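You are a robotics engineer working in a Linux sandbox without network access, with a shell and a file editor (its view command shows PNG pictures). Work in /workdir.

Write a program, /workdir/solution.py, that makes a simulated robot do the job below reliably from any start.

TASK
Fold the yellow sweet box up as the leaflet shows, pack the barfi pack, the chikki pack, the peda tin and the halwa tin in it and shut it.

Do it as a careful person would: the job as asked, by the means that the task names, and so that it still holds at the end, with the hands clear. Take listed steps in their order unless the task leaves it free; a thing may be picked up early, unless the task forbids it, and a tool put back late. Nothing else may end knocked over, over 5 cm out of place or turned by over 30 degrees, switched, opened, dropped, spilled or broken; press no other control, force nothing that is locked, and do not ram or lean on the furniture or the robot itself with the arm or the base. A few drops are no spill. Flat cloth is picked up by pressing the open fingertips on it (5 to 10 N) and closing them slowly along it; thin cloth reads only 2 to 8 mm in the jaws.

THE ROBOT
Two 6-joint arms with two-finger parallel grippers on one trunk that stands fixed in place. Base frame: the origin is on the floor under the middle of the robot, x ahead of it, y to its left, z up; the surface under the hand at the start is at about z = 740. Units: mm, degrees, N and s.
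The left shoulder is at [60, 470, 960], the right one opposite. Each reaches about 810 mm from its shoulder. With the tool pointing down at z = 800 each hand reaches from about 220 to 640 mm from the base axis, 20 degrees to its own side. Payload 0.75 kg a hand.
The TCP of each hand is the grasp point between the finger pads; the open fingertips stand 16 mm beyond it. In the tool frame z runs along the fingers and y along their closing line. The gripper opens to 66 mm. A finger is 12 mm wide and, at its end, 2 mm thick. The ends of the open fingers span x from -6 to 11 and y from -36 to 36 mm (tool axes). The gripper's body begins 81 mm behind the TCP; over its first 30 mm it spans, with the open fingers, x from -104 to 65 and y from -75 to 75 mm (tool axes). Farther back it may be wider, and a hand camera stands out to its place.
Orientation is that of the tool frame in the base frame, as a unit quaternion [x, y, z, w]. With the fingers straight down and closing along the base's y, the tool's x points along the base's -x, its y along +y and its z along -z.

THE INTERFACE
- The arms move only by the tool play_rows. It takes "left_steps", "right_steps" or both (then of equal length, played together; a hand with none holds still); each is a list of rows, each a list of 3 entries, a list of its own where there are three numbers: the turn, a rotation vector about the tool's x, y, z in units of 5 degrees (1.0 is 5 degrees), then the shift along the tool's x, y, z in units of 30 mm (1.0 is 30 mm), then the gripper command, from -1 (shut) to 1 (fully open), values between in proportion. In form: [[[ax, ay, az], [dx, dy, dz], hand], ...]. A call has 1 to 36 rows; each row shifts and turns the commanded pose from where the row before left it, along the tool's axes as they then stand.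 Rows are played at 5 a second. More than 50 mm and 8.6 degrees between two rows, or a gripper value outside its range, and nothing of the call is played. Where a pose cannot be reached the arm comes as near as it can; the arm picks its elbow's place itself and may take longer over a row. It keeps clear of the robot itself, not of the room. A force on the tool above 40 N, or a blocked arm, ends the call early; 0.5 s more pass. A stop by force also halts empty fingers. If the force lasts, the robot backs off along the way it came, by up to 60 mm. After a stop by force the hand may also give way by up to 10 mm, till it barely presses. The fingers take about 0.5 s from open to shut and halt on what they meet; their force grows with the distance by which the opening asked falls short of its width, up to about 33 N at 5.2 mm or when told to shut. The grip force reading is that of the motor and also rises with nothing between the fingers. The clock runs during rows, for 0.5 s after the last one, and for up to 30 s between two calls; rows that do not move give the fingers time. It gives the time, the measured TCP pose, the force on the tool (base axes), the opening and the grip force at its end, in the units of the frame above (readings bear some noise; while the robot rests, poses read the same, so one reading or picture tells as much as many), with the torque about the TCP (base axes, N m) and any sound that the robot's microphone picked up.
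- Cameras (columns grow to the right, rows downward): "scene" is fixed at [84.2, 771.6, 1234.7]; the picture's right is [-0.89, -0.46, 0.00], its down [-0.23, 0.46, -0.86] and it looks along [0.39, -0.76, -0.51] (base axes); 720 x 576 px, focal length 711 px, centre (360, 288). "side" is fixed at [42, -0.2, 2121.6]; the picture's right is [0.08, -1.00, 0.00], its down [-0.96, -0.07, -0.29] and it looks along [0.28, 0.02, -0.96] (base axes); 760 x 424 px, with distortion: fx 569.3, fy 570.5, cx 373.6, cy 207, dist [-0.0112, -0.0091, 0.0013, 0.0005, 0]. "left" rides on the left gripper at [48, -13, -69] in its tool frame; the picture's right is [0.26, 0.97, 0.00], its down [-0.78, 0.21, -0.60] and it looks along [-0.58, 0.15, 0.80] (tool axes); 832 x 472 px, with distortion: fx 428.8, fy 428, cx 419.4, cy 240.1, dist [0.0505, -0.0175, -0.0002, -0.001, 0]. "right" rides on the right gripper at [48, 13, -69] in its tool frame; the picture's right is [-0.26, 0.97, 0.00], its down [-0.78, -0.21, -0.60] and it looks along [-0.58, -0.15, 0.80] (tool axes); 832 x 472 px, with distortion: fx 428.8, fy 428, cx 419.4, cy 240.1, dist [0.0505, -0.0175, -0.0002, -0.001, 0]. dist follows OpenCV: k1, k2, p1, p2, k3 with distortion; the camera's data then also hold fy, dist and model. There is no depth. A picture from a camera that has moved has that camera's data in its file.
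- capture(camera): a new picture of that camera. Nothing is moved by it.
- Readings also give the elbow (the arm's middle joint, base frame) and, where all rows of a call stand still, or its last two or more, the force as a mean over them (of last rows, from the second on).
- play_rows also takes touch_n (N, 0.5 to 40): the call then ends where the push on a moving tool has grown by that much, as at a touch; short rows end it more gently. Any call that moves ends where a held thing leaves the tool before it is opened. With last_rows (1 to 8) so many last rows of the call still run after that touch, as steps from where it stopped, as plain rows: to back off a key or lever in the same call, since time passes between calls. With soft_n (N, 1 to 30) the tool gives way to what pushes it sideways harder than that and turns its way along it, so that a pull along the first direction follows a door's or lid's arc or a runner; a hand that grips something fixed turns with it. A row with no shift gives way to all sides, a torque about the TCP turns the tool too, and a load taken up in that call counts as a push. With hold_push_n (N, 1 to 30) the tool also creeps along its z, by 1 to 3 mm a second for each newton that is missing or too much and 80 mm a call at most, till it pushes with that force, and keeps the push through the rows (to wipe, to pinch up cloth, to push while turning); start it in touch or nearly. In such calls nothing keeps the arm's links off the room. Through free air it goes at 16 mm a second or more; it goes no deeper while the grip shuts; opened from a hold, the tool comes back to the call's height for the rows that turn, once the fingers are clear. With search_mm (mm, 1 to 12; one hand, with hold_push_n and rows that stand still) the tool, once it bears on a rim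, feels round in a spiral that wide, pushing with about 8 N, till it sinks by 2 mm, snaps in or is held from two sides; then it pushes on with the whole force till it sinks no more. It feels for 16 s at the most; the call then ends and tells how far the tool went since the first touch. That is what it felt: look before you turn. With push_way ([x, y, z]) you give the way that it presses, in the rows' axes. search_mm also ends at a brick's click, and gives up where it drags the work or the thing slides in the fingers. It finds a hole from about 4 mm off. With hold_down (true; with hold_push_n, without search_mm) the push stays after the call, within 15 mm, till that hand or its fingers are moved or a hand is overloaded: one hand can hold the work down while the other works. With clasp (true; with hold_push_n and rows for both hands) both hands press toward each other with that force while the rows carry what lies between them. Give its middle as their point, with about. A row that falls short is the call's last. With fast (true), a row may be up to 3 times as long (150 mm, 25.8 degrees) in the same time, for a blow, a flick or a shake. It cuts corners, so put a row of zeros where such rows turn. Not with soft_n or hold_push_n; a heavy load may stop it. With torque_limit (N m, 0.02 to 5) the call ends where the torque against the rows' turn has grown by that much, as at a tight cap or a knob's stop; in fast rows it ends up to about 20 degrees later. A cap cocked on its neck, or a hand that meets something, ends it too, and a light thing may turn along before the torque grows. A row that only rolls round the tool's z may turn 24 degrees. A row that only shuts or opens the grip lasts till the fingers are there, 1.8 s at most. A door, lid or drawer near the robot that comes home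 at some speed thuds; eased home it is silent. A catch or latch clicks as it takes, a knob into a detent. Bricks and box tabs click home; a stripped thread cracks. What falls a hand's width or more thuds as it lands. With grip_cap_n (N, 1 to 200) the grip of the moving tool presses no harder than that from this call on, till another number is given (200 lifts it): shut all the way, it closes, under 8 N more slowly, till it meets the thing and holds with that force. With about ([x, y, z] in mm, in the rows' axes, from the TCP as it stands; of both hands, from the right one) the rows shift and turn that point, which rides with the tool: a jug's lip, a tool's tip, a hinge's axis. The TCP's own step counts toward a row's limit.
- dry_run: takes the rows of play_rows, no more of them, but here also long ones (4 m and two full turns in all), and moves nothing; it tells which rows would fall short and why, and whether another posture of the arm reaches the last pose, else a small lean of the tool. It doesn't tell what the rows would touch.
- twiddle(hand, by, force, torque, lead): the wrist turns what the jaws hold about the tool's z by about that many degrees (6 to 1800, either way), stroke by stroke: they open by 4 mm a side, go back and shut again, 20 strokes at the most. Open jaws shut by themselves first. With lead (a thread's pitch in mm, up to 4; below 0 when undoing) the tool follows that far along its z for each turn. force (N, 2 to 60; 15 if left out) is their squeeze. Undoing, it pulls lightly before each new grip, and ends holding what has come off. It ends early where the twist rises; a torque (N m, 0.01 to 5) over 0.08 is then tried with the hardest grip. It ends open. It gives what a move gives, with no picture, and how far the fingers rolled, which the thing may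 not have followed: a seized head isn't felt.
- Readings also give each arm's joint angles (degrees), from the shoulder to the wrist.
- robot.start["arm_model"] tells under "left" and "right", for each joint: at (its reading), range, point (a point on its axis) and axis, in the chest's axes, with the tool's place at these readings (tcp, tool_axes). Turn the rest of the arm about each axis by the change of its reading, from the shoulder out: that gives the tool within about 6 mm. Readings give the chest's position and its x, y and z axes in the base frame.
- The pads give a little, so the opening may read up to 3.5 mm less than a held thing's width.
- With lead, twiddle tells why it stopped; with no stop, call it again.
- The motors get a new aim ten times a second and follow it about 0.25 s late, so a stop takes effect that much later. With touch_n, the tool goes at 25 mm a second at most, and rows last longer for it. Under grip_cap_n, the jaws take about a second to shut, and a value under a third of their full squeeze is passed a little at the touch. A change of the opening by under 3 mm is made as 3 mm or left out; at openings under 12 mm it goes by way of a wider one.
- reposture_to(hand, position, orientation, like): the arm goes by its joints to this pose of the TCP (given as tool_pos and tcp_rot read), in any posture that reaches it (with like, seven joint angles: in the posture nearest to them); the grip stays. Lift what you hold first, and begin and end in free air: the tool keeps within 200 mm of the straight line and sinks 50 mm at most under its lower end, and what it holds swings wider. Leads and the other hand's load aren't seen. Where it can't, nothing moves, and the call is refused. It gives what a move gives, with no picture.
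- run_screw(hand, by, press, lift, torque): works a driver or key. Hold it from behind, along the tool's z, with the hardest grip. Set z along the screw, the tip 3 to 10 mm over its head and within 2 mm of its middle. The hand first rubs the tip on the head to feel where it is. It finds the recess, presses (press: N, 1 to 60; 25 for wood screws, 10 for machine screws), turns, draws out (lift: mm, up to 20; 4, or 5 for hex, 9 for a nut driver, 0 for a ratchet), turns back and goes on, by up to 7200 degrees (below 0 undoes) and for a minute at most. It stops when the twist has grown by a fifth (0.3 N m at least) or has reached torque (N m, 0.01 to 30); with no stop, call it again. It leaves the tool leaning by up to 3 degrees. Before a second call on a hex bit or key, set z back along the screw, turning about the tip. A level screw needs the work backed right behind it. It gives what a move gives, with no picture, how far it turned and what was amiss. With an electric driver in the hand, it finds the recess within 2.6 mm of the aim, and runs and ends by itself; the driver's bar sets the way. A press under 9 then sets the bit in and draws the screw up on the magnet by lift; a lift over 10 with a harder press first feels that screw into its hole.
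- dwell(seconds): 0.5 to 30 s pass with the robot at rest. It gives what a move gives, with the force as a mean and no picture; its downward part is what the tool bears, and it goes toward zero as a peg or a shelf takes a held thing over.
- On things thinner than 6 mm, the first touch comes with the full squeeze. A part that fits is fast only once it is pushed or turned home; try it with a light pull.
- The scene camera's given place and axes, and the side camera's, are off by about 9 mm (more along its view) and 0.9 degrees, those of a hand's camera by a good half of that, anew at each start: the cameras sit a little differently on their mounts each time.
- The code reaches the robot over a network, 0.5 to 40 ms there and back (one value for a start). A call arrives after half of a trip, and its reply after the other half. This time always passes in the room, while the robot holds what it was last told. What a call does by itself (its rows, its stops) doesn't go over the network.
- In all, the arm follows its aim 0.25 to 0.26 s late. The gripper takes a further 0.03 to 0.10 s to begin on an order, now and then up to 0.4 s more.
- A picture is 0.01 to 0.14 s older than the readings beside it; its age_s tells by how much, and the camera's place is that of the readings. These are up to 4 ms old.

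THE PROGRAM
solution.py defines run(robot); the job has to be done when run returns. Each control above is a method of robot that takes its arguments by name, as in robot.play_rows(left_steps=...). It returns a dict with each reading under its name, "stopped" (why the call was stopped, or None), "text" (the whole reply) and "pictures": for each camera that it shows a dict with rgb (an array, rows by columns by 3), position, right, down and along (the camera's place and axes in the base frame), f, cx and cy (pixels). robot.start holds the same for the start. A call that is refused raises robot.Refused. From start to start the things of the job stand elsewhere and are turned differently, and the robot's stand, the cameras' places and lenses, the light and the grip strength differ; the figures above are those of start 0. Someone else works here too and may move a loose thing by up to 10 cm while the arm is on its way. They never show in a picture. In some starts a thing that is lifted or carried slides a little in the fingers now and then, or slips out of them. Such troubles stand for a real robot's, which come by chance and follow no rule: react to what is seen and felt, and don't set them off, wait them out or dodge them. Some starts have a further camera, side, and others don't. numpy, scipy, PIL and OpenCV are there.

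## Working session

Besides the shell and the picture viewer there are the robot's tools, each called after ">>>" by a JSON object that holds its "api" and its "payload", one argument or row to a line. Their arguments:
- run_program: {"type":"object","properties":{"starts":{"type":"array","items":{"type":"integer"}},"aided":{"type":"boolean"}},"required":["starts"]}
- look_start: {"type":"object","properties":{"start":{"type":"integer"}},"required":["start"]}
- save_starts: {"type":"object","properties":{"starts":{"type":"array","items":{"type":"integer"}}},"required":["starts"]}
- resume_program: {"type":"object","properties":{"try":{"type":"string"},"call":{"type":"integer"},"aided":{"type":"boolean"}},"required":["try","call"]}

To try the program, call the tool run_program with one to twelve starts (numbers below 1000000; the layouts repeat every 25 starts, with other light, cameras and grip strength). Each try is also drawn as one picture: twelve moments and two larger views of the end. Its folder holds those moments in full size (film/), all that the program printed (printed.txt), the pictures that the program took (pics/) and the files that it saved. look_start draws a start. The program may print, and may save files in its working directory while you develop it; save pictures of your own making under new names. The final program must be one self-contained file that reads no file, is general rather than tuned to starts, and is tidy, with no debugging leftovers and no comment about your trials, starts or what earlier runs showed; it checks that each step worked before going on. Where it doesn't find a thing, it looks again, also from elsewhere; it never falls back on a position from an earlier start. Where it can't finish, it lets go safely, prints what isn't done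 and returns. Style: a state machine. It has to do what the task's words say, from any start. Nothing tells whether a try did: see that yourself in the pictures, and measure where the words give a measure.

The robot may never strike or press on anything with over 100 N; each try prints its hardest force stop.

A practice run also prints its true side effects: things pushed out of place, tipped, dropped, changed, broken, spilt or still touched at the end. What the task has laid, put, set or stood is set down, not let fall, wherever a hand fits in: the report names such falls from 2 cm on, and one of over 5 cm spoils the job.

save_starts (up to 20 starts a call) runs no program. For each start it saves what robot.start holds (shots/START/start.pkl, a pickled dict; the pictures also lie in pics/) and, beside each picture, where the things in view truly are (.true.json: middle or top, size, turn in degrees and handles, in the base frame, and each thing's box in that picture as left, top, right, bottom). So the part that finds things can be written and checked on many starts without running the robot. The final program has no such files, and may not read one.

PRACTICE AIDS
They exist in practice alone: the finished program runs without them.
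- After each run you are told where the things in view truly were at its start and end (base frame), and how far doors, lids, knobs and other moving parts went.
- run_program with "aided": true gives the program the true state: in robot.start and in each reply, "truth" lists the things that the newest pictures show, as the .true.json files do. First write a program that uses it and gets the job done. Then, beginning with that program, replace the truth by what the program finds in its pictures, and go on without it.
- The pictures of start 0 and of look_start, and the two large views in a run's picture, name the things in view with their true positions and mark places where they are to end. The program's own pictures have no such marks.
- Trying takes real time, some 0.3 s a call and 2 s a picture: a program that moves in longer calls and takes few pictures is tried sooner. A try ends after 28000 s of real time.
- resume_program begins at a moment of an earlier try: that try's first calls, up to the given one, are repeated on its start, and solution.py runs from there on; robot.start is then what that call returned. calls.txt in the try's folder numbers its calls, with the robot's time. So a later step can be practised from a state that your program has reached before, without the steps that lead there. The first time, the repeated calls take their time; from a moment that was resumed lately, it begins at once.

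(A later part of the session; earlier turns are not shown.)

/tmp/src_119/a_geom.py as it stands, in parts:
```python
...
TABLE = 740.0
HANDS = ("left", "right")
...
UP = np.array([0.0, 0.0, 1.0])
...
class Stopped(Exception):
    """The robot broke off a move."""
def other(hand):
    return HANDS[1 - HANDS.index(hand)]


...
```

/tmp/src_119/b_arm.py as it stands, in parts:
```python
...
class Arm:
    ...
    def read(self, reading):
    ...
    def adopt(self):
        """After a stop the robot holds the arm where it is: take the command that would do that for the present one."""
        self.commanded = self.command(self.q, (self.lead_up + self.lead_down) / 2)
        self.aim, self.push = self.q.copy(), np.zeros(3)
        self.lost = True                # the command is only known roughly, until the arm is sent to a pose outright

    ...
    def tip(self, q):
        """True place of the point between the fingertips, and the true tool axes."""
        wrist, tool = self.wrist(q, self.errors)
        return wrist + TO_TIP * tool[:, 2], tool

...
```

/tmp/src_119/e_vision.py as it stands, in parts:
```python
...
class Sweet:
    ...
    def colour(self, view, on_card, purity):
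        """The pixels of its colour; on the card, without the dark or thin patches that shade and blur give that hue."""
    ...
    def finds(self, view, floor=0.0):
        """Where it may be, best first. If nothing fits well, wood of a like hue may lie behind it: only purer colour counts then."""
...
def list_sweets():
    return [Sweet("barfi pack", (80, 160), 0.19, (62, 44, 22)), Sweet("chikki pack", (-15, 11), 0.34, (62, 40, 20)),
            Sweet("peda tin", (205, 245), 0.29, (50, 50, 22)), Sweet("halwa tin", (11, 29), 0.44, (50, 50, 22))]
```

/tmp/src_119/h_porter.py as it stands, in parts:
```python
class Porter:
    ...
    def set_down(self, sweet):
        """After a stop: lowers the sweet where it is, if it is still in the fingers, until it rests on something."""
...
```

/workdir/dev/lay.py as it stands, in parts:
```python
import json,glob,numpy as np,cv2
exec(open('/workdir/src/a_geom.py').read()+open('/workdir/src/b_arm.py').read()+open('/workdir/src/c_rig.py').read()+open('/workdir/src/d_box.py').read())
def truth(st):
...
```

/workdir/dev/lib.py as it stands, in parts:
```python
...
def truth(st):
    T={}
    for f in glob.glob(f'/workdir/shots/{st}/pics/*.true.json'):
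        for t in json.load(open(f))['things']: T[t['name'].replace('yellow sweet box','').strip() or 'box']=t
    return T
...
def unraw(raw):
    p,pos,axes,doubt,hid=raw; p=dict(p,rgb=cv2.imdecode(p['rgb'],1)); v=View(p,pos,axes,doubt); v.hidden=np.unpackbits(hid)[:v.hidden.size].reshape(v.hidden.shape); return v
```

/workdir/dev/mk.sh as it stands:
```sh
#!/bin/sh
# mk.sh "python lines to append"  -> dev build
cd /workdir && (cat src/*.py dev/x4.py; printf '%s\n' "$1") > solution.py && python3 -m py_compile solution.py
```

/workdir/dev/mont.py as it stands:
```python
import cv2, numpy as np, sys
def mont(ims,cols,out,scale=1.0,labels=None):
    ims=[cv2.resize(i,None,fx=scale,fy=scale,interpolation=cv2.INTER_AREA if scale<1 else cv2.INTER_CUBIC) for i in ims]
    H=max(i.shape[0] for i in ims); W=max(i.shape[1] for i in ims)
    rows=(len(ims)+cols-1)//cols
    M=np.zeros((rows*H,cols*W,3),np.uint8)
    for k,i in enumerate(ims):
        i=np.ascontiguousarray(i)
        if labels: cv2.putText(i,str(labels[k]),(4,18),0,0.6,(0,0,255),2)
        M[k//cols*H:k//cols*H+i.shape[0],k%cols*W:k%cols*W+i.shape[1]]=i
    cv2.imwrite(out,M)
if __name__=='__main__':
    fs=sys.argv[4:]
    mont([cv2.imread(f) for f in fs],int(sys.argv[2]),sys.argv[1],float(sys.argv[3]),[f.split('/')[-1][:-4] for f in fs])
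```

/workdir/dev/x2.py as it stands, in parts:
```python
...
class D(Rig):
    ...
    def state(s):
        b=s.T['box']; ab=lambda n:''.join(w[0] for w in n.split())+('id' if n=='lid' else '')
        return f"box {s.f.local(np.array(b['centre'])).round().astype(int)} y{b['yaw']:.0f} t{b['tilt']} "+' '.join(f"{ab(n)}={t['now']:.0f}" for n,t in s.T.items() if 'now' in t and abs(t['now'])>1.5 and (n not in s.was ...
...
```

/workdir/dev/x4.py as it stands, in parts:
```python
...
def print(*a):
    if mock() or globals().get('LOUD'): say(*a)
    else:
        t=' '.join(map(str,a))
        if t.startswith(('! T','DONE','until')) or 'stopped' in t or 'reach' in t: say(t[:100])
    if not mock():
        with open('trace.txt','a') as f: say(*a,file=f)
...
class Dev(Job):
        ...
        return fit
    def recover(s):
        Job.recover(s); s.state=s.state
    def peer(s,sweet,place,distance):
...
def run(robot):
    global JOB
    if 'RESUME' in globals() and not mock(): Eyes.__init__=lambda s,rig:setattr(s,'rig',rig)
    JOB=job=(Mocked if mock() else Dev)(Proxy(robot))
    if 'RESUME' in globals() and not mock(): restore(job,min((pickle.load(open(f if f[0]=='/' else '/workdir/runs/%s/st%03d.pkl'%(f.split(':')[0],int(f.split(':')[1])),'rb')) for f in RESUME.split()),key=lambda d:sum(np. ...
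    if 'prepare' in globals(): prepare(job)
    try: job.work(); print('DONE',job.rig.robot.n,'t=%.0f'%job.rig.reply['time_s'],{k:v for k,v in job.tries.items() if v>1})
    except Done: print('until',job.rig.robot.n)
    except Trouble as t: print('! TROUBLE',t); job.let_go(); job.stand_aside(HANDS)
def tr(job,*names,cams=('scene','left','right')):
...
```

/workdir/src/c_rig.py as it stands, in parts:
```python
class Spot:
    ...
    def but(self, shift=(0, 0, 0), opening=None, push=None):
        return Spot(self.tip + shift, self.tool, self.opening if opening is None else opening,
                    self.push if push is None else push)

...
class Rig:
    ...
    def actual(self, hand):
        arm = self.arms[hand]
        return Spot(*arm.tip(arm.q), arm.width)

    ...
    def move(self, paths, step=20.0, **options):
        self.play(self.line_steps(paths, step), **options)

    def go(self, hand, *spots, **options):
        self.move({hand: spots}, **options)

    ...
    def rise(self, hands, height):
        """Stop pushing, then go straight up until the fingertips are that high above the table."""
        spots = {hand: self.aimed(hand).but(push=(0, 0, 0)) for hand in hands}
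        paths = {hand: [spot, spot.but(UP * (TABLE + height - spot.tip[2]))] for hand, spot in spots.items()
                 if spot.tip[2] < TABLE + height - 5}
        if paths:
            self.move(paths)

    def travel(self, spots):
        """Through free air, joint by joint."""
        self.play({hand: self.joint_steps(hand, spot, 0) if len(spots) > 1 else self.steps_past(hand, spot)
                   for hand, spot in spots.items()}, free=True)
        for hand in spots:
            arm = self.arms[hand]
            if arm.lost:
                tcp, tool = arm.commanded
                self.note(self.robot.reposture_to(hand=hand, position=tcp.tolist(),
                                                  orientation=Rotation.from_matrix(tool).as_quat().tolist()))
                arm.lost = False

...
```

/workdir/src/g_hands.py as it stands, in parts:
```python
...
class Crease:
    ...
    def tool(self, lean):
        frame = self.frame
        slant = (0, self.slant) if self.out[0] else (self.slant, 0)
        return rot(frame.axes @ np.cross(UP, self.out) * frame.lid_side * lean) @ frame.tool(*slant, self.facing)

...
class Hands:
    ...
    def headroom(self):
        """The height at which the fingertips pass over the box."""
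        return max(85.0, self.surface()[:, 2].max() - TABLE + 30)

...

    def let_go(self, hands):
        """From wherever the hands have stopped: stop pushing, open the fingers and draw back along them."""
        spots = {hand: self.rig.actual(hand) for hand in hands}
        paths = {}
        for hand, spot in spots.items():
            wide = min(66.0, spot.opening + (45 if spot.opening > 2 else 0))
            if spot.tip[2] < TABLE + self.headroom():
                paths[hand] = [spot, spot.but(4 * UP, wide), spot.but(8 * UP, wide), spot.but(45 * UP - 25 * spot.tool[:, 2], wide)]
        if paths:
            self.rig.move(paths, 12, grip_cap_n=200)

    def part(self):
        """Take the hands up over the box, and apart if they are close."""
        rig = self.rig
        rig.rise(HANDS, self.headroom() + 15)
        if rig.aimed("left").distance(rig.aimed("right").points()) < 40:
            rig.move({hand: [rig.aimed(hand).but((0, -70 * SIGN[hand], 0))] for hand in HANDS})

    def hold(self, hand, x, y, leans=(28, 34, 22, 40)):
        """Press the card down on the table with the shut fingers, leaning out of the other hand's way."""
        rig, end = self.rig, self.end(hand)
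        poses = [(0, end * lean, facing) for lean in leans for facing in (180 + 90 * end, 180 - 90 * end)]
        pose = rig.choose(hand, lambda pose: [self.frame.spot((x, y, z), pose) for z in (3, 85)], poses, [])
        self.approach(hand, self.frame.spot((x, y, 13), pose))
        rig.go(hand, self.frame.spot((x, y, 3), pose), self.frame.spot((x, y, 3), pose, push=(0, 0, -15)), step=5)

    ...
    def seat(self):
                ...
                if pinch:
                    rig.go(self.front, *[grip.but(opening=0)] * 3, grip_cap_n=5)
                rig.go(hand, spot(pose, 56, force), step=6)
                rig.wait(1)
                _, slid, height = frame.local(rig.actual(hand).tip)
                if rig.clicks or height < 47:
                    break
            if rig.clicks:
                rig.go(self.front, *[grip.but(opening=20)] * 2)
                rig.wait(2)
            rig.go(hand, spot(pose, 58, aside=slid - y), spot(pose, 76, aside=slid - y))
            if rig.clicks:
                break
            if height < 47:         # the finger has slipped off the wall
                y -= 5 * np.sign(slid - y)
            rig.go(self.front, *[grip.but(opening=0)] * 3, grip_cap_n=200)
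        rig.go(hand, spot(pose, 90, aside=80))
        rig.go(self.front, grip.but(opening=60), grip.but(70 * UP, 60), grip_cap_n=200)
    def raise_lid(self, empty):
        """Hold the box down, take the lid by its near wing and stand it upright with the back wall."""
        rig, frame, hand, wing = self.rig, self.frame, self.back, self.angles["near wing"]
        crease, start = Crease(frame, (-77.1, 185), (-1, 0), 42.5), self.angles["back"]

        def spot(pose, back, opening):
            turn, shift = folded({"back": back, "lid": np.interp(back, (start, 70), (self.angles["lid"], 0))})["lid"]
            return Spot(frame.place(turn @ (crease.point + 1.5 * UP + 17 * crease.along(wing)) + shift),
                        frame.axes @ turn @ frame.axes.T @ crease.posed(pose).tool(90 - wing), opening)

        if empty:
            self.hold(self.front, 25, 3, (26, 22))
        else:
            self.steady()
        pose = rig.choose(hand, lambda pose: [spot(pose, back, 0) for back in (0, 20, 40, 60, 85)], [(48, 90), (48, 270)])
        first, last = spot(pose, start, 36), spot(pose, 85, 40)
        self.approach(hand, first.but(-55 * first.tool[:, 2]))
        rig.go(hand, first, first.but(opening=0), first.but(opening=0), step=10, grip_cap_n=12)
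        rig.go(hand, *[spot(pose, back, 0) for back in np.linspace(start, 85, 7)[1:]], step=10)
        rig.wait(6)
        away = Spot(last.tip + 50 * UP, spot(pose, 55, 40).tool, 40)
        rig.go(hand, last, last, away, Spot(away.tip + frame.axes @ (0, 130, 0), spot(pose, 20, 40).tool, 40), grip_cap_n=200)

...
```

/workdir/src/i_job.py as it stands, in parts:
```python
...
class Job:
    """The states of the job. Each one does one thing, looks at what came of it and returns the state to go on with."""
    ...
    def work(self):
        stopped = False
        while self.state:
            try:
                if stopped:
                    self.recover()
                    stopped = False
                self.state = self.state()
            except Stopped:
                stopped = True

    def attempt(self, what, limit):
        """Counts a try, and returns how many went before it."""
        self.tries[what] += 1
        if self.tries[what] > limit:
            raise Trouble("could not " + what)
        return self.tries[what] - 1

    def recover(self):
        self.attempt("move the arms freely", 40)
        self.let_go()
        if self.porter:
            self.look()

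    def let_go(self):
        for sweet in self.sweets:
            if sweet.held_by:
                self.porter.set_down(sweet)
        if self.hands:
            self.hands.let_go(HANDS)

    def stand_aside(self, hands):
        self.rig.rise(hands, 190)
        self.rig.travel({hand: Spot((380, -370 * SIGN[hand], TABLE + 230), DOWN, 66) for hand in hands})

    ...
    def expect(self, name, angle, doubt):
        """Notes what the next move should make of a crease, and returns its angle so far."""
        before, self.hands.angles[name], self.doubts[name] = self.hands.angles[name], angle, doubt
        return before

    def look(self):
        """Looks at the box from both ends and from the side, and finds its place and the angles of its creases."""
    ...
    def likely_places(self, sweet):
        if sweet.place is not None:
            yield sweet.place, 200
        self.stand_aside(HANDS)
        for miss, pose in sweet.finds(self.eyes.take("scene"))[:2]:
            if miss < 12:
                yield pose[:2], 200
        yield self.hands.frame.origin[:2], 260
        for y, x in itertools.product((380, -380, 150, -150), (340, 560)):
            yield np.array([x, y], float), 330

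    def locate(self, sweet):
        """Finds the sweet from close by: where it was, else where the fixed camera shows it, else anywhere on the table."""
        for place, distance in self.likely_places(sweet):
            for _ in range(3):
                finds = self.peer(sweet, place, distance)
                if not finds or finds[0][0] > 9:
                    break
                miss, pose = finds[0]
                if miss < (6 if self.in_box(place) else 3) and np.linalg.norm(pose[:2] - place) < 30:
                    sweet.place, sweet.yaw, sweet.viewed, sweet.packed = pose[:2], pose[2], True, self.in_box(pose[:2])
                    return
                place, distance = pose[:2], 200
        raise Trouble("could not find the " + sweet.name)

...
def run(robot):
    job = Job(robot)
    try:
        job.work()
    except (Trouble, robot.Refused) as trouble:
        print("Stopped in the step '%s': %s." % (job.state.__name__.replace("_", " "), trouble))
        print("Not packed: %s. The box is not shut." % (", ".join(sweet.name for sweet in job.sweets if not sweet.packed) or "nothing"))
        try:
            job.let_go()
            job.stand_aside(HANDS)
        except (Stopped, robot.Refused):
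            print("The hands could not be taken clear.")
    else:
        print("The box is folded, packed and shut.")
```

```bash
cd /workdir; for s in 102 104 105; do grep -A1 -E 'seat' runs/128_start$s/log.txt | grep -v '^--' | paste - - | cut -c1-130 | head -24; grep -E 'seat' runs/128_start$s/trace.txt | cut -c1-150; done
```

```text
250 play roll_front.seat.rise l F[ 3 -2 -6] w0 g17 r F[-7 -5  4] w8 g14	      l e[-0.4 -0.3 -4. ]
251 play roll_front.seat.travel l F[-5  8  1] w0 g17 r F[-6 -6  6] w8 g15	      l e[ 1.  -0.2 -0.8]
252 play roll_front.seat l F[-4  7  1] w0 g17 r F[ 9  6 -5] w10 g6	      r e[-0.6 -2.1 -0.1]
253 play roll_front.seat l F[0 0 0] w0 g18 r F[2 2 0] w12 g7	254 play roll_front.seat l F[ 2 -1  3] w0 g17 r F[-4 -5  1] w11 g8
      l e[ 0.3 -0.1 -0.4]	255 play roll_front.seat l F[-1  3  7] w0 g17 r F[-3 -2 -1] w10 g14
      l e[-0.4 -0.3 -0.8]	256 play roll_front.seat l F[1 0 0] w0 g17 r F[-1 -2  0] w8 g23
257 play roll_front.seat l F[ 2 -2 16] w0 g16 r F[ 0  0 -1] w8 g23	      l e[-0.2  0.2 -0.5]
258 dwel roll_front.seat.wait l F[ 1 -3 17] w0 g17 r F[-1 -2 -1] w8 g23	259 play roll_front.seat l F[ 2 -2 26] w0 g17 r F[-1 -1 -2
      l e[-0.8 -0.  -0.6]	260 dwel roll_front.seat.wait l F[ 2 -1 27] w0 g17 r F[ 0  0 -1] w8 g23
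261 play roll_front.seat l F[  6 -12  34] w0 g17 r F[ 0  0 -4] w8 g24	      l e[-0.5  0.7 -1.1]
262 dwel roll_front.seat.wait l F[  6 -12  33] w0 g17 r F[ 0  0 -3] w8 g23	263 play roll_front.seat l F[ 2  0 28] w0 g17 r F[-9 -9
      r e[-0.4 -1.2 -1.2]	264 play roll_front.seat l F[ 0  0 27] w0 g17 r F[-8 -8  3] w9 g5
      l e[-0.6  3.1 -4.7]	265 dwel roll_front.seat.wait l F[ 0  0 27] w0 g17 r F[-7 -7  3] w9 g4
266 play roll_front.seat l F[ 0  0 29] w0 g17 r F[-7 -6  2] w20 g0	      r e[-1.4  0.4 -2.2]
267 dwel roll_front.seat.wait l F[ 0  0 30] w0 g16 r F[-7 -6  2] w20 g0	268 play roll_front.seat l F[ 0 -1 -4] w0 g17 r F[-5 -5  1
      l e[-0.3  1.8 -8. ]	269 play roll_front.seat l F[  5 -11  -4] w0 g17 r F[-5 -5  1] w20 g0
      l e[ 0.1  0.9 -5.3]	270 play roll_front.seat l F[ 5 -9 -3] w0 g17 r F[ 2  1 -5] w60 g0
      r e[-0.5  0.2 -4.2]	
253 seat >> stopped in row 4 (right hand): the held thing left the tool; the commanded pose is now the measured one
256 seat >> stopped in row 1 (right hand): the held thing left the tool; the commanded pose is now the measured one
263 seat >> heard: click, click
255 play roll_front.seat.rise l F[ 1 -2 -5] w0 g17 r F[-2 -2 11] w8 g22	      l e[ 1.6 -2.2  0.7]
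256 play roll_front.seat.travel l F[-4  9  1] w0 g17 r F[-2 -2 11] w8 g21	      l e[-0.4 -0.7  1.2]
257 play roll_front.seat l F[-4  8  1] w0 g17 r F[3 4 0] w11 g4	      r e[ 0.4  0.  -0.9]
258 play roll_front.seat l F[-4 12  1] w0 g16 r F[5 4 0] w11 g4	      l e[1.  1.1 1.1]
259 play roll_front.seat l F[0 1 2] w0 g17 r F[4 4 1] w11 g4	      l e[-3.6  6.8 -9.6]
260 play roll_front.seat l F[-1  5  6] w0 g16 r F[2 4 0] w11 g4	      l e[ -4.1  14.6 -25.3]
261 dwel roll_front.seat.wait l F[0 1 6] w0 g16 r F[3 3 1] w11 g4	262 play roll_front.seat l F[ 3 -7 -4] w0 g17 r F[3 4 0] w11 g3
      l e[-2.5 -3.5  3.8]	263 play roll_front.seat l F[ 3 -7 -3] w0 g17 r F[-1  0  0] w8 g23
      r e[0.1 1.5 2.3]	264 play roll_front.seat l F[ 2 -7 -4] w0 g17 r F[-3 -2  0] w10 g8
      r e[1.1 2.  3.7]	265 play roll_front.seat l F[-5 12  1] w0 g16 r F[1 1 0] w10 g8
      l e[ 0.8 -1.2  2.5]	266 play roll_front.seat l F[ 0  2 10] w0 g17 r F[ 4  3 -1] w9 g8
      l e[-0.9  3.9 -0.2]	267 play roll_front.seat l F[-2  6  0] w0 g17 r F[-5 -5 -1] w9 g7
268 play roll_front.seat l F[-3  7 17] w0 g17 r F[0 2 0] w14 g1	      l e[ 1.7  0.  -0.6]
269 dwel roll_front.seat.wait l F[-2  8 18] w0 g17 r F[ 0 -1  1] w11 g10	270 play roll_front.seat l F[ 2 -4 32] w0 g17 r F[1 0 0] 
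      l e[ 1.3  0.  -1. ]	271 dwel roll_front.seat.wait l F[ 2 -3 31] w0 g17 r F[-1 -1 -1] w11 g8
272 play roll_front.seat l F[-2  6  1] w0 g0 r F[2 3 1] w10 g2	      l e[ 3.8  1.8 -0.1]
291 play roll_front.seat.rise l F[ 3 -2 -5] w0 g19 r F[-6 -5  1] w8 g24	      l e[ 1.4 -5.3  0.8]
292 play roll_front.seat.travel l F[-4  9  1] w0 g19 r F[-4 -4  0] w8 g24	      l e[ 1.4 -4.9  0.9]
293 play roll_front.seat l F[-4  8  2] w0 g18 r F[-5 -6  2] w10 g2	      r e[2.  1.4 1.3]
294 play roll_front.seat l F[-5 13  1] w0 g19 r F[-5 -5  2] w10 g2	      l e[-1.8 -2.8  0. ]
295 play roll_front.seat l F[ 0 -2  6] w0 g19 r F[-2 -3  0] w10 g2	      l e[-2.3  0.  -1.5]
296 play roll_front.seat l F[ 3 -7 17] w0 g19 r F[-2 -2  1] w10 g1	      l e[-1.7  1.5 -3.2]
297 dwel roll_front.seat.wait l F[ 2 -6 18] w0 g19 r F[-2 -3  1] w10 g1	298 play roll_front.seat l F[ 2 -4 18] w0 g19 r F[-1 -1  2
      r e[2.1 1.  0.8]	299 dwel roll_front.seat.wait l F[ 2 -4 17] w0 g19 r F[-1 -2  1] w20 g0
267 seat >> stopped in row 3 (right hand): the held thing left the tool; the commanded pose is now the measured one
272 seat >> stopped in row 2 (left hand): the force on the tool passed its limit at 43 N (the readings are from after the 
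296 seat >> heard: click, click
297 play roll_front.seat.rise l F[ 0  1 -4] w0 g16 r F[-6 -6  6] w8 g16	      l e[-2.3 -0.8 -5.6]
298 play roll_front.seat.travel l F[-3  9  1] w0 g16 r F[-6 -6  7] w8 g15	      l e[1.5 1.  1.1]
299 play roll_front.seat l F[-4  8  2] w0 g15 r F[6 5 0] w10 g8	      r e[-1.6 -0.1 -0.8]
300 play roll_front.seat l F[-5 12  1] w0 g16 r F[6 6 0] w10 g7	      l e[ 0.9 -0.2 -1.8]
301 play roll_front.seat l F[ 1 -3  0] w0 g15 r F[4 4 0] w11 g6	302 play roll_front.seat l F[  7 -12   0] w0 g15 r F[4 3 1] w11 g6
      l e[ 1.3 -0.9 -0.8]	303 play roll_front.seat l F[ 2 -3  2] w0 g16 r F[4 3 1] w10 g3
304 play roll_front.seat l F[ 1  3 15] w0 g15 r F[3 4 0] w9 g2	      l e[ 0.9  1.2 -1.9]
305 dwel roll_front.seat.wait l F[-1  3 15] w0 g15 r F[3 4 0] w9 g2	306 play roll_front.seat l F[ 5 -7 22] w0 g16 r F[4 2 0] w9 g2
      l e[ 1.9  2.4 -3.3]	307 dwel roll_front.seat.wait l F[ 3 -5 24] w0 g15 r F[ 2  2 -1] w9 g2
308 play roll_front.seat l F[ 4 -5 24] w0 g15 r F[-7 -7  1] w20 g0	      r e[-0.2 -0.7 -1.8]
309 dwel roll_front.seat.wait l F[ 4 -4 23] w0 g16 r F[-6 -6  2] w20 g0	310 play roll_front.seat l F[ 0  1 -5] w0 g16 r F[-5 -5  1
      l e[ 2.2  5.1 -7.1]	311 play roll_front.seat l F[  4 -10  -3] w0 g16 r F[-5 -4  1] w20 g0
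      l e[ 1.1  2.9 -8. ]	312 play roll_front.seat l F[ 5 -9 -3] w0 g15 r F[ 1  1 -5] w60 g0
      r e[-2.2  0.  -5. ]	
301 seat >> stopped in row 5 (right hand): the held thing left the tool; the commanded pose is now the measured one
303 seat >> stopped in row 3 (right hand): the held thing left the tool; the commanded pose is now the measured one
306 seat >> heard: click, click
```

```bash
cd /workdir; grep -v '!call' runs/128_start100/trace.txt | cut -c1-200; ls runs/128_start100 runs/128_start100/pics | head -90 | tr '\n' ' '; cat dev/peers.py; python3 - <<'E'
exec(open('/workdir/dev/lib.py').read())
T=truth(0)
for k in T:
    if 'tin' in k or 'pack' in k or 'leaf' in k: print(k,T[k]['centre'])
E
```

```text
4 == calibrate t=7
68 == find_sweets t=170
69 == view_sweets t=170
71 peer barfi [ 463. -404.] 0.6:[ 462. -406.   55.] e [-0.9 -0.7] 0 z 11.0 t 0
73 peer chikk [ 467. -297.] 0.4:[ 467. -299.   73.] e [-0.2 -1.9] -1 z 10.0 t 0
78 peer peda  [384.  43.]
80 peer peda  [340. 380.] 11.8:[725. 268.   0.] e [-3.4 -6.8]  z 11.0 t 0
83 peer peda  [560. 380.] 14.2:[725. 270.   9.] e [-2.7 -5. ]  z 11.0 t 0
85 peer peda  [ 340. -380.]
87 peer peda  [ 560. -380.]
90 peer peda  [340. 150.]
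93 peer peda  [560. 150.] 12.9:[724. 266.  -2.] e [-3.9 -8.6]  z 11.0 t 0
95 peer peda  [ 340. -150.]
97 peer peda  [ 560. -150.]
! TROUBLE could not find the peda tin
runs/128_start100: calls.txt film film.png log.txt peer071.pkl peer073.pkl peer078.pkl peer080.pkl peer083.pkl peer085.pkl peer087.pkl peer090.pkl peer093.pkl peer095.pkl peer097.pkl pics printed.txt solution.py st004.pkl st068.pkl st069.pkl trace.txt  runs/128_start100/pics: 000_left.json 000_left.png 000_right.json 000_right.png 000_scene.json 000_scene.png 000_side.json 000_side.png 005_scene.json 005_scene.png 009_left.json 009_left.png 012_left.json 012_left.png 016_left.json 016_left.png 019_left.json 019_left.png 021_left.json 021_left.png 024_left.json 024_left.png 027_left.json 027_left.png 030_left.json 030_left.png 033_left.json 033_left.png 037_left.json 037_left.png 041_left.json 041_left.png 044_left.json 044_left.png 046_left.json 046_left.png 049_left.json 049_left.png 054_right.json 054_right.png 056_right.json 056_right.png 059_right.json 059_right.png 061_right.json 061_right.png 064_right.json 064_right.png 066_right.json 066_right.png 069_right.json 069_right.png 071_right.json 071_right.png 074_right.json 074_right.png 076_right.json 076_right.png 078_right.json 078_right.png 081_right.json 081_right.png 083_right.json 083_right.png 086_right.json import sys,pickle,glob
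sys.path.insert(0,'/workdir')
from solution import *
def mkview(raw):
    p,pos,ax,doubt,hid=raw; v=View(dict(p,rgb=cv2.imdecode(p['rgb'],1)),pos,ax,doubt); v.hidden=np.unpackbits(hid)[:v.hidden.size].reshape(v.hidden.shape); return v
if __name__=='__main__':
  for f in sorted(sum((glob.glob(a) for a in sys.argv[1:]),[])):
    d=pickle.load(open(f,'rb')); v=mkview(d['view']); w=[w for w in list_sweets() if w.name==d['name']][0]; t=d['T'].get(w.name)
    if not t: continue
    fl=3.0*(t['centre'][2]-740>w.height/2+1.5)
    a=sorted(w.fits(v,w.colour(v,fl>0,w.saturation),fl),key=lambda x:x[0]); b=w.finds(v,fl)
    if not a or a[0][0]>=3: say(f[5:],w.name[:5],*['%.1f:%s'%(m,x[:2]-t['centre'][:2]) for m,x in a[:1]],'->',*['%.1f:%s'%(m,x[:2]-t['centre'][:2]) for m,x in b[:2]])
barfi pack [463.0, -405.0, 751.0]
chikki pack [467.0, -297.0, 750.0]
peda tin [728.0, 275.0, 751.0]
halwa tin [440.0, 388.0, 751.0]
```

```bash
cd /workdir; ls runs/128_start100/pics | tail -42 | grep png | tr '\n' ' '; cat > /tmp/t9.py <<'E'
exec(open('/workdir/dev/lib.py').read())
import glob
d='/workdir/runs/128_start100/'
sc=sorted(glob.glob(d+'pics/*_scene.png')); print(sc)
ims=[cv2.imread(sc[-1])]
w=list_sweets()[2]
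for n in (80,83):
    P=pickle.load(open(d+'peer%03d.pkl'%n,'rb')); v=unraw(P['view']); m=w.colour(v,False,w.saturation)
    im=v.rgb[...,::-1].copy(); im[v.hidden>0]*=(1.4,.7,.7); im[m]=(0,0,255); ims.append(im.clip(0,255).astype('u1')); print(w.finds(v), m.sum())
H=472; ims=[cv2.resize(i,(int(i.shape[1]*H/i.shape[0]),H)) for i in ims]
cv2.imwrite('/workdir/v/a.png',np.hstack(ims[:2]))
E
python3 /tmp/t9.py
```

```text
071_right.png 074_right.png 076_right.png 078_right.png 081_right.png 083_right.png 086_right.png 090_scene.png 091_scene.png 093_right.png 095_right.png 099_scene.png 101_left.png 104_left.png 107_left.png 110_right.png 112_right.png 116_left.png 119_left.png 122_right.png 124_right.png ['/workdir/runs/128_start100/pics/000_scene.png', '/workdir/runs/128_start100/pics/005_scene.png', '/workdir/runs/128_start100/pics/090_scene.png', '/workdir/runs/128_start100/pics/091_scene.png', '/workdir/runs/128_start100/pics/099_scene.png']
[(np.float64(11.815461711657889), array([724.6 , 268.17,   0.06]))] 688
[(np.float64(14.195772304126383), array([725.35, 270.01,   9.25]))] 472
```

View /workdir/v/a.png

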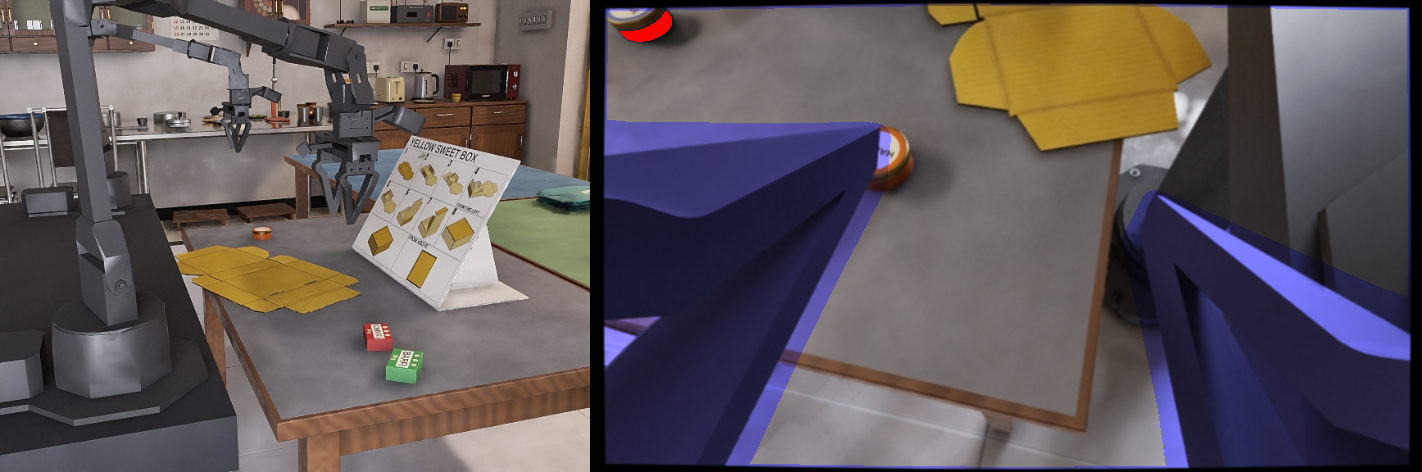

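```bash
cd /workdir; cp -r src /tmp/src_128; python3 - <<'E'
import re
def sub(f,a,b):
    s=open(f).read(); assert s.count(a)==1,(f,a,s.count(a)); open(f,'w').write(s.replace(a,b))
H='src/g_hands.py'; J='src/i_job.py'
s=open(H).read()
a=s.index('    def let_go(self, hands):'); b=s.index('    def part(self):')
s=s[:a]+'''    def let_go(self, hand):
        """From wherever the hand has stopped: stop pushing, open the fingers and draw back along them."""
        spot = self.rig.actual(hand)
        wide = min(66.0, spot.opening + (45 if spot.opening > 2 else 0))
        if spot.tip[2] < TABLE + self.headroom():
            self.rig.go(hand, spot, spot.but(4 * UP, wide), spot.but(8 * UP, wide), spot.but(45 * UP - 25 * spot.tool[:, 2], wide),
                        step=12, grip_cap_n=200)

'''+s[b:]
open(H,'w').write(s)
sub(H,"def hold(self, hand, x, y, leans=(28, 34, 22, 40)):","def hold(self, hand, x, y, leans=(28, 34, 22, 40), slant=0):")
sub(H,"poses = [(0, end * lean, facing) for lean in leans","poses = [(slant, end * lean, facing) for lean in leans")
sub(H,"self.hold(self.front, 25, 3, (26, 22))","self.hold(self.front, 30, 1, (28,), 8)")
sub(H,'''                rig.go(self.front, *[grip.but(opening=20)] * 2)
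''','''                rig.move({self.front: [grip.but(opening=20)] * 2, hand: [spot(pose, 56, 26)]})
''')
sub(J,'''        stopped = False
        while self.state:
            try:
                if stopped:
                    self.recover()
                    stopped = False
                self.state = self.state()
            except Stopped:
                stopped = True
''','''        stops = 0
        while self.state:
            try:
                if stops:
                    self.recover(stops)
                    stops = 0
                self.state = self.state()
            except Stopped:
                stops += 1
''')
sub(J,'''    def recover(self):
        self.attempt("move the arms freely", 40)
        self.let_go()
        if self.porter:
            self.look()

    def let_go(self):
        for sweet in self.sweets:
            if sweet.held_by:
                self.porter.set_down(sweet)
        if self.hands:
            self.hands.let_go(HANDS)
''','''    def recover(self, stops):
        self.attempt("move the arms freely", 40)
        self.withdraw(upper_first=stops % 3 > 0)
        if self.porter:
            self.look()

    def withdraw(self, upper_first=True):
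        """Sets down what is held, and takes one hand after the other away from the work."""
        for sweet in self.sweets:
            if sweet.held_by:
                self.porter.set_down(sweet)
        for hand in sorted(HANDS, key=lambda hand: self.rig.actual(hand).tip[2], reverse=upper_first):
            if self.hands:
                self.hands.let_go(hand)
            self.stand_aside([hand])
''')
sub(J,'''            job.let_go()
            job.stand_aside(HANDS)
''','''            job.withdraw()
''')
sub(J,'''        for y, x in itertools.product((380, -380, 150, -150), (340, 560)):''','''        for y, x in itertools.product((360, -360, 150, -150), (340, 520, 680)):''')
sub(J,"if not finds or finds[0][0] > 9:","if not finds or finds[0][0] > (9 if distance < 250 else 20):")
sub('dev/x4.py',"    def recover(s):\n        Job.recover(s); s.state=s.state","    def recover(s,n):\n        Job.recover(s,n); s.state=s.state")
sub('dev/x4.py',"job.let_go(); job.stand_aside(HANDS)","job.withdraw()")
E
grep -n "def stand_aside" -A4 src/i_job.py
```

```text
56:    def stand_aside(self, hands):
57-        self.rig.rise(hands, 190)
58-        self.rig.travel({hand: Spot((380, -370 * SIGN[hand], TABLE + 230), DOWN, 66) for hand in hands})
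59-
60-    # ------------------------------------------------------------ looking
```

```bash
cd /workdir; python3 - <<'E'
f='src/g_hands.py'; s=open(f).read()
a='''                        step=12, grip_cap_n=200)

    def part'''
assert s.count(a)==1
s=s.replace(a,'''                        step=12, grip_cap_n=200)
            self.rig.rise([hand], self.headroom())

    def part''')
open(f,'w').write(s)
E
sh dev/mk.sh "RESUME='128_start103:444'
UNTIL='pack'
LOUD=1
def prepare(job):
    for a in job.rig.arms.values(): a.read(job.rig.robot.start); a.adopt()
    job.rig.robot.n=453; job.expect('back',30,15); job.expect('lid',2,6)
    st=job.state
    def boom():
        job.__dict__['state']=st; raise Stopped('a pose')
    boom.__name__='raise_lid'
    job.state=boom"
```

```text
(no output)
```

>>> {"api": "resume_program", "payload": {
  "try": "128_start103",
  "call": 453,
  "aided": true
}}

```text
start 103: the program crashed; ended at 1214 s after 43 calls; force stops 1, the hardest at 40 N; side effects: none; picture: runs/129_start103/film.png
truly, at the start (base frame, mm): yellow sweet box middle [423.0, 17.0, 741.0], turned 31.0 degrees; barfi pack middle [414.0, -290.0, 751.0], turned -146.0 degrees; yellow sweet box inside top [422.0, 18.0, 743.0], turned 31.0 degrees; chikki pack middle [588.0, -298.0, 750.0], turned -83.0 degrees; peda tin middle [430.0, 362.0, 751.0], turned -12.0 degrees; halwa tin middle [621.0, 384.0, 751.0], turned 40.0 degrees; yellow sweet box lid middle [326.0, 180.0, 741.0], turned to -0.0 degrees (shut 90.0, open 0.0); yellow sweet box right lid wing middle [407.0, 232.0, 741.0], turned to 0.0 degrees (shut 90.0, open 0.0); yellow sweet box lid flap middle [281.0, 255.0, 741.0], turned to 0.0 degrees (shut 90.0, open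 0.0); yellow sweet box back wall middle [373.0, 101.0, 741.0], turned to -0.0 degrees (shut 90.0, open 0.0); yellow sweet box right back ear middle [465.0, 155.0, 741.0], turned to 0.0 degrees (shut 90.0, open 0.0); yellow sweet box left lid wing middle [242.0, 133.0, 741.0], turned to 0.0 degrees (shut 90.0, open 0.0); yellow sweet box left back ear middle [281.0, 45.0, 741.0], turned to 0.0 degrees (shut 90.0, open 0.0); yellow sweet box right side middle [515.0, 72.0, 741.0], turned to -0.0 degrees (shut 90.0, open 0.0); yellow sweet box left side middle [331.0, -38.0, 741.0], turned to -0.0 degrees (shut 90.0, open 0.0); yellow sweet box left front ear middle [381.0, -122.0, 741.0], turned to -0.0 degrees (shut 90.0, open 0.0)
truly, at the end (base frame, mm): yellow sweet box middle [355.0, -8.0, 741.0], turned -1.0 degrees; barfi pack middle [414.0, -289.0, 751.0], turned -147.0 degrees; yellow sweet box inside top [355.0, -6.0, 743.0], turned -1.0 degrees; chikki pack middle [588.0, -298.0, 750.0], turned -83.0 degrees; peda tin middle [430.0, 362.0, 751.0], turned -12.0 degrees; halwa tin middle [621.0, 384.0, 751.0], turned 40.0 degrees; yellow sweet box wall top middle [353.0, -76.0, 793.0], turned to 86.8 degrees (shut 90.0, open 0.0); yellow sweet box inner wall middle [353.0, -72.0, 768.0], turned to 92.3 degrees (shut 90.0, open 0.0); yellow sweet box left lid wing middle [284.0, 157.0, 823.0], turned to 96.4 degrees (shut 90.0, open 0.0); yellow sweet box front wall middle [353.0, -80.0, 767.0], turned to 89.4 degrees (shut 90.0, open 0.0); yellow sweet box right side middle [437.0, -10.0, 767.0], turned to 88.9 degrees (shut 90.0, open 0.0); yellow sweet box right front ear middle [406.0, -77.0, 768.0], turned to 89.8 degrees (shut 90.0, open 0.0); yellow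 sweet box right back ear middle [410.0, 60.0, 768.0], turned to 88.3 degrees (shut 90.0, open 0.0); yellow sweet box left front ear middle [301.0, -75.0, 767.0], turned to 89.6 degrees (shut 90.0, open 0.0); yellow sweet box left side middle [273.0, -6.0, 767.0], turned to 89.5 degrees (shut 90.0, open 0.0); yellow sweet box lid flap middle [361.0, 219.0, 862.0], turned to 56.0 degrees (shut 90.0, open 0.0)
truly, parts that move: yellow sweet box lid turns from 90 (shut) to 0 (open) degrees: -0 at the start, -0.5 to 3.7 on the way, 3.6 at the end; yellow sweet box right lid wing turns from 90 (shut) to 0 (open) degrees: 0 at the start, 0 to 172 on the way, 92.9 at the end; yellow sweet box lid flap turns from 90 (shut) to 0 (open) degrees: 0 at the start, 0 to 102.1 on the way, 56 at the end; yellow sweet box back wall turns from 90 (shut) to 0 (open) degrees: -0 at the start, -0.8 to 82.8 on the way, 33.7 at the end; yellow sweet box right back ear turns from 90 (shut) to 0 (open) degrees: 0 at the start, -77.7 to 172 on the way, 88.3 at the end; yellow sweet box left lid wing turns from 90 (shut) to 0 (open) degrees: 0 at the start, 0 to 162.5 on the way, 96.4 at the end; yellow sweet box left back ear turns from 90 (shut) to 0 (open) degrees: 0 at the start, -69.7 to 168.4 on the way, 87.4 at the end; yellow sweet box right side turns from 90 (shut) to 0 (open) degrees: -0 at the start, -0 to 160.7 on the way, 88.9 at the end
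 left hand out of reach, approached as far as the arm can: row 3 (row 3: the arm would meet the other arm; shor
! TROUBLE could not move the arms freely
  !call 496 hands -27 table 245 margin 15 x 241 leaflet 269 withdraw stand_aside travel
496 travel >> left hand out of reach, approached as far as the arm can: row 1 (row 1: the arm would meet the other arm; shor
Traceback (most recent call last):
  File "solution.py", line 1969, in run
    try: job.work(); print('DONE',job.rig.robot.n,'t=%.0f'%job.rig.reply['time_s'],{k:v for k,v in job.tries.items() if v>1})
         ~~~~~~~~^^
  File "solution.py", line 1431, in work
    self.recover(stops)
    ~~~~~~~~~~~~^^^^^^^
  File "solution.py", line 1925, in recover
    Job.recover(s,n); s.state=s.state
    ~~~~~~~~~~~^^^^^
  File "solution.py", line 1445, in recover
    self.attempt("move the arms freely", 40)
    ~~~~~~~~~~~~^^^^^^^^^^^^^^^^^^^^^^^^^^^^
  File "solution.py", line 1441, in attempt
    raise Trouble("could not " + what)
<run_path>.Trouble: could not move the arms freely

During handling of the above exception, another exception occurred:

Traceback (most recent call last):
  File "solution.py", line 1971, in run
    except Trouble as t: print('! TROUBLE',t); job.withdraw()
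                                               ~~~~~~~~~~~~^^
  File "solution.py", line 1458, in withdraw
    self.stand_aside([hand])
    ~~~~~~~~~~~~~~~~^^^^^^^^
  File "solution.py", line 1462, in stand_aside
    self.rig.travel({hand: Spot((380, -370 * SIGN[hand], TABLE + 230), DOWN, 66) for hand in hands})
    ~~~~~~~~~~~~~~~^^^^^^^^^^^^^^^^^^^^^^^^^^^^^^^^^^^^^^^^^^^^^^^^^^^^^^^^^^^^^^^^^^^^^^^^^^^^^^^^^
  File "solution.py", line 381, in travel
    self.play({hand: self.joint_steps(hand, spot, 0) if len(spots) > 1 else self.steps_past(hand, spot)
    ~~~~~~~~~^^^^^^^^^^^^^^^^^^^^^^^^^^^^^^^^^^^^^^^^^^^^^^^^^^^^^^^^^^^^^^^^^^^^^^^^^^^^^^^^^^^^^^^^^^
  File "solution.py", line 1880, in play
    try: _play(s,steps,free and not mock(),**o)
         ~~~~~^^^^^^^^^^^^^^^^^^^^^^^^^^^^^^^^^
  File "solution.py", line 349, in play
    raise Stopped(why)
<run_path>.Stopped: a pose was out of reach
```

```bash
cd /workdir; cut -c1-200 runs/129_start103/trace.txt | head -24; grep -A1 -E '^(45[0-9]|46[0-2]) ' runs/129_start103/log.txt | cut -c1-140 | head -24
```

```text
444 == raise_lid t=1169
  !call 454 hands 19 table 53 margin -14 x 226 leaflet 184 recover withdraw let_go
454 let_go >> left hand out of reach, approached as far as the arm can: row 1 (row 1: the arm would meet the other arm; shor
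  !call 455 hands 18 table 53 margin -14 x 227 leaflet 184 recover withdraw let_go
455 let_go >> left hand out of reach, approached as far as the arm can: row 2 (row 2: the arm would meet the other arm; shor
  !call 456 hands -19 table 53 margin 11 x 227 leaflet 184 recover withdraw let_go
  !call 457 hands -21 table 120 margin 11 x 227 leaflet 217 withdraw let_go rise
457 rise >> right hand out of reach, approached as far as the arm can: row 5 (row 5: the arm would meet the other arm; sho
  !call 458 hands -14 table 127 margin -14 x 227 leaflet 219 recover withdraw let_go
458 let_go >> left hand out of reach, approached as far as the arm can: row 1 (row 1: the arm would meet the other arm; shor
  !call 459 hands -15 table 127 margin -14 x 228 leaflet 219 recover withdraw let_go
459 let_go >> left hand out of reach, approached as far as the arm can: row 1 (row 1: the arm would meet the other arm; shor
  !call 460 hands -26 table 127 margin 11 x 228 leaflet 219 recover withdraw let_go
460 let_go >> right hand out of reach, approached as far as the arm can: row 1 (row 1: the arm would meet the other arm; sho
  !call 461 hands -13 table 127 margin -14 x 228 leaflet 219 recover withdraw let_go
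461 let_go >> left hand out of reach, approached as far as the arm can: row 1 (row 1: the arm would meet the other arm; shor
  !call 462 hands -14 table 128 margin -14 x 228 leaflet 219 recover withdraw let_go
462 let_go >> left hand out of reach, approached as far as the arm can: row 1 (row 1: the arm would meet the other arm; shor
  !call 463 hands -26 table 128 margin 11 x 228 leaflet 219 recover withdraw let_go
463 let_go >> right hand out of reach, approached as far as the arm can: row 1 (row 1: the arm would meet the other arm; sho
  !call 464 hands -13 table 128 margin -14 x 228 leaflet 219 recover withdraw let_go
464 let_go >> left hand out of reach, approached as far as the arm can: row 1 (row 1: the arm would meet the other arm; shor
  !call 465 hands -14 table 129 margin -14 x 229 leaflet 219 recover withdraw let_go
465 let_go >> left hand out of reach, approached as far as the arm can: row 1 (row 1: the arm would meet the other arm; shor
454 play recover.withdraw.let_go l F[  7 -16  -2] w53 g0 r F[ 2  2 23] w0 g18
      l e[  0.2  14.8 -63.8]
455 play recover.withdraw.let_go l F[ 2 -6 -1] w66 g0 r F[ 2  2 22] w0 g18
      l e[ -1.3  13.9 -63.8]
456 play recover.withdraw.let_go l F[ 3 -6 -1] w66 g0 r F[ 6  8 -4] w0 g18
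      r e[-17.1 -16.6 -45.8]
457 play withdraw.let_go.rise l F[-1  5 12] w66 g0 r F[  8   7 -26] w0 g19
      r e[ -15.7  -21.4 -107. ]
458 play recover.withdraw.let_go l F[-2  5 11] w66 g0 r F[  8   8 -25] w0 g18
      l e[  1.   11.5 -65. ]
459 play recover.withdraw.let_go l F[-1  6 13] w66 g0 r F[  8   7 -25] w0 g18
      l e[  0.5  10.6 -63.9]
460 play recover.withdraw.let_go l F[-2  4 12] w66 g0 r F[  7   7 -25] w0 g18
      r e[ -2.4   7.6 -68.7]
461 play recover.withdraw.let_go l F[-1  5 13] w66 g0 r F[  8   7 -24] w0 g18
      l e[  0.4  10.8 -65. ]
462 play recover.withdraw.let_go l F[-2  4 12] w66 g0 r F[  7   8 -25] w0 g18
      l e[  0.4  10.8 -65. ]
```

View /workdir/runs/129_start103/film.png

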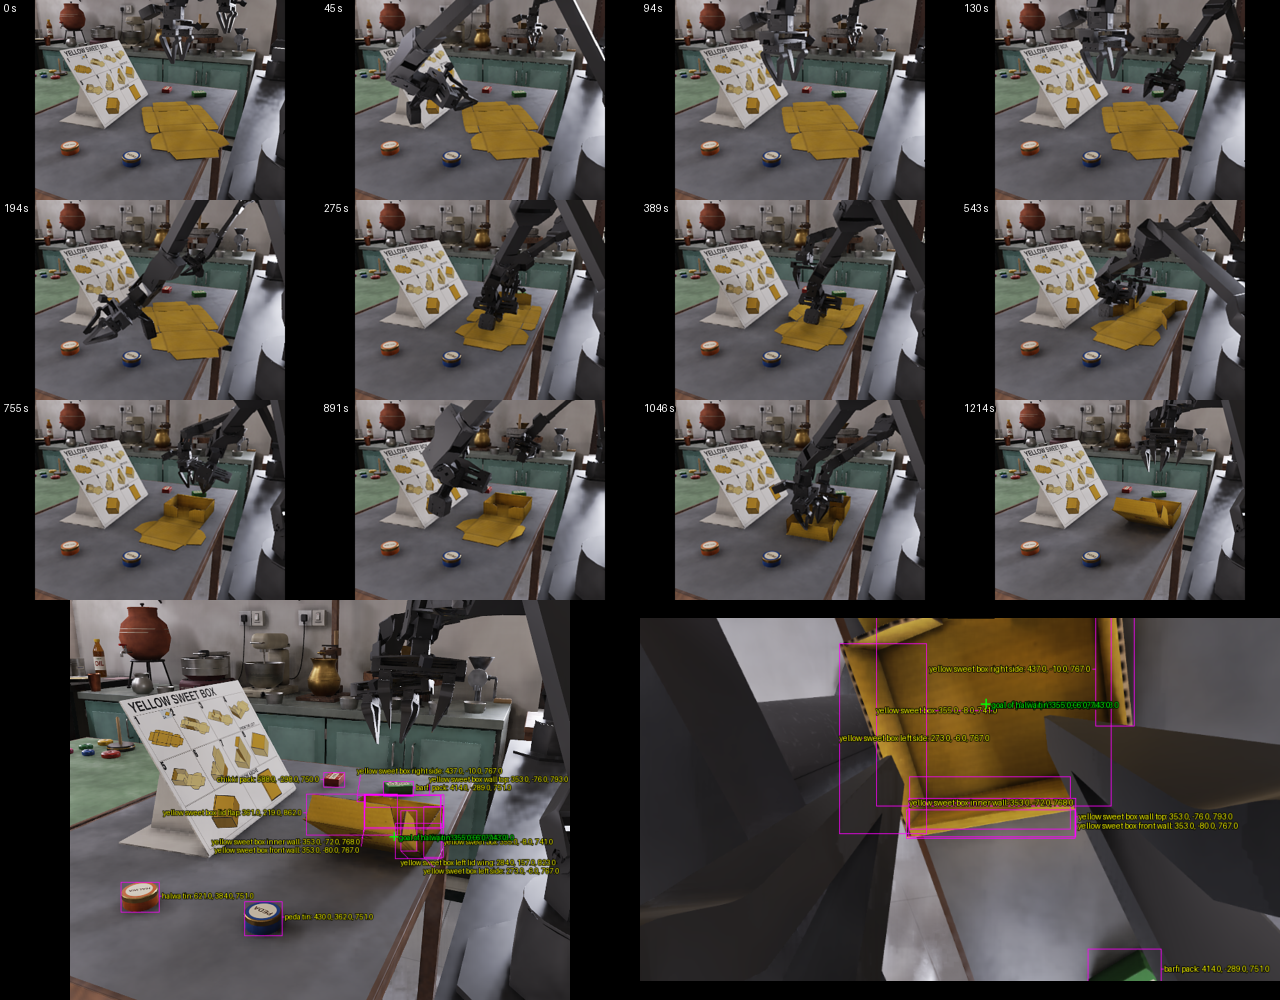

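```bash
cd /workdir; python3 - <<'E'
def sub(f,a,b):
    s=open(f).read(); assert s.count(a)==1,(f,a,s.count(a)); open(f,'w').write(s.replace(a,b))
H='src/g_hands.py'; J='src/i_job.py'; R='src/c_rig.py'
sub(R,'''    def travel(self, spots):''','''    def upper_first(self):
        return sorted(HANDS, key=lambda hand: -self.actual(hand).tip[2])

    def shrink_back(self, hand):
        """Straight away from the other hand: arms that are too close may move in no other way."""
        own, others = (spot.tip - 150 * spot.tool[:, 2] for spot in (self.actual(hand), self.actual(other(hand))))
        way = np.maximum(own - others, (-np.inf, -np.inf, 0))
        self.go(hand, self.actual(hand).but(29 * way / np.linalg.norm(way), self.arms[hand].opening), step=15)

    def travel(self, spots):''')
sub(J,'''        self.withdraw(upper_first=stops % 3 > 0)
''','''        if "other arm" in self.rig.reply["text"]:
            self.rig.shrink_back(self.rig.upper_first()[stops % 3 == 0])
        self.withdraw()
''')
sub(J,"def withdraw(self, upper_first=True):","def withdraw(self):")
sub(J,"for hand in sorted(HANDS, key=lambda hand: self.rig.actual(hand).tip[2], reverse=upper_first):","for hand in self.rig.upper_first():")
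E
cat > /tmp/mk_boom.sh <<'E'
sh dev/mk.sh "RESUME='128_start103:444'
UNTIL='pack'
LOUD=1
def prepare(job):
    for a in job.rig.arms.values(): a.read(job.rig.robot.start); a.adopt()
    job.rig.robot.n=453; job.expect('back',30,15); job.expect('lid',2,6); job.tries['move the arms freely']=30
    st=job.state
    def boom():
        job.__dict__['state']=st; raise Stopped('a pose')
    boom.__name__='raise_lid'
    job.state=boom"
E
sh /tmp/mk_boom.sh
```

```text
(no output)
```

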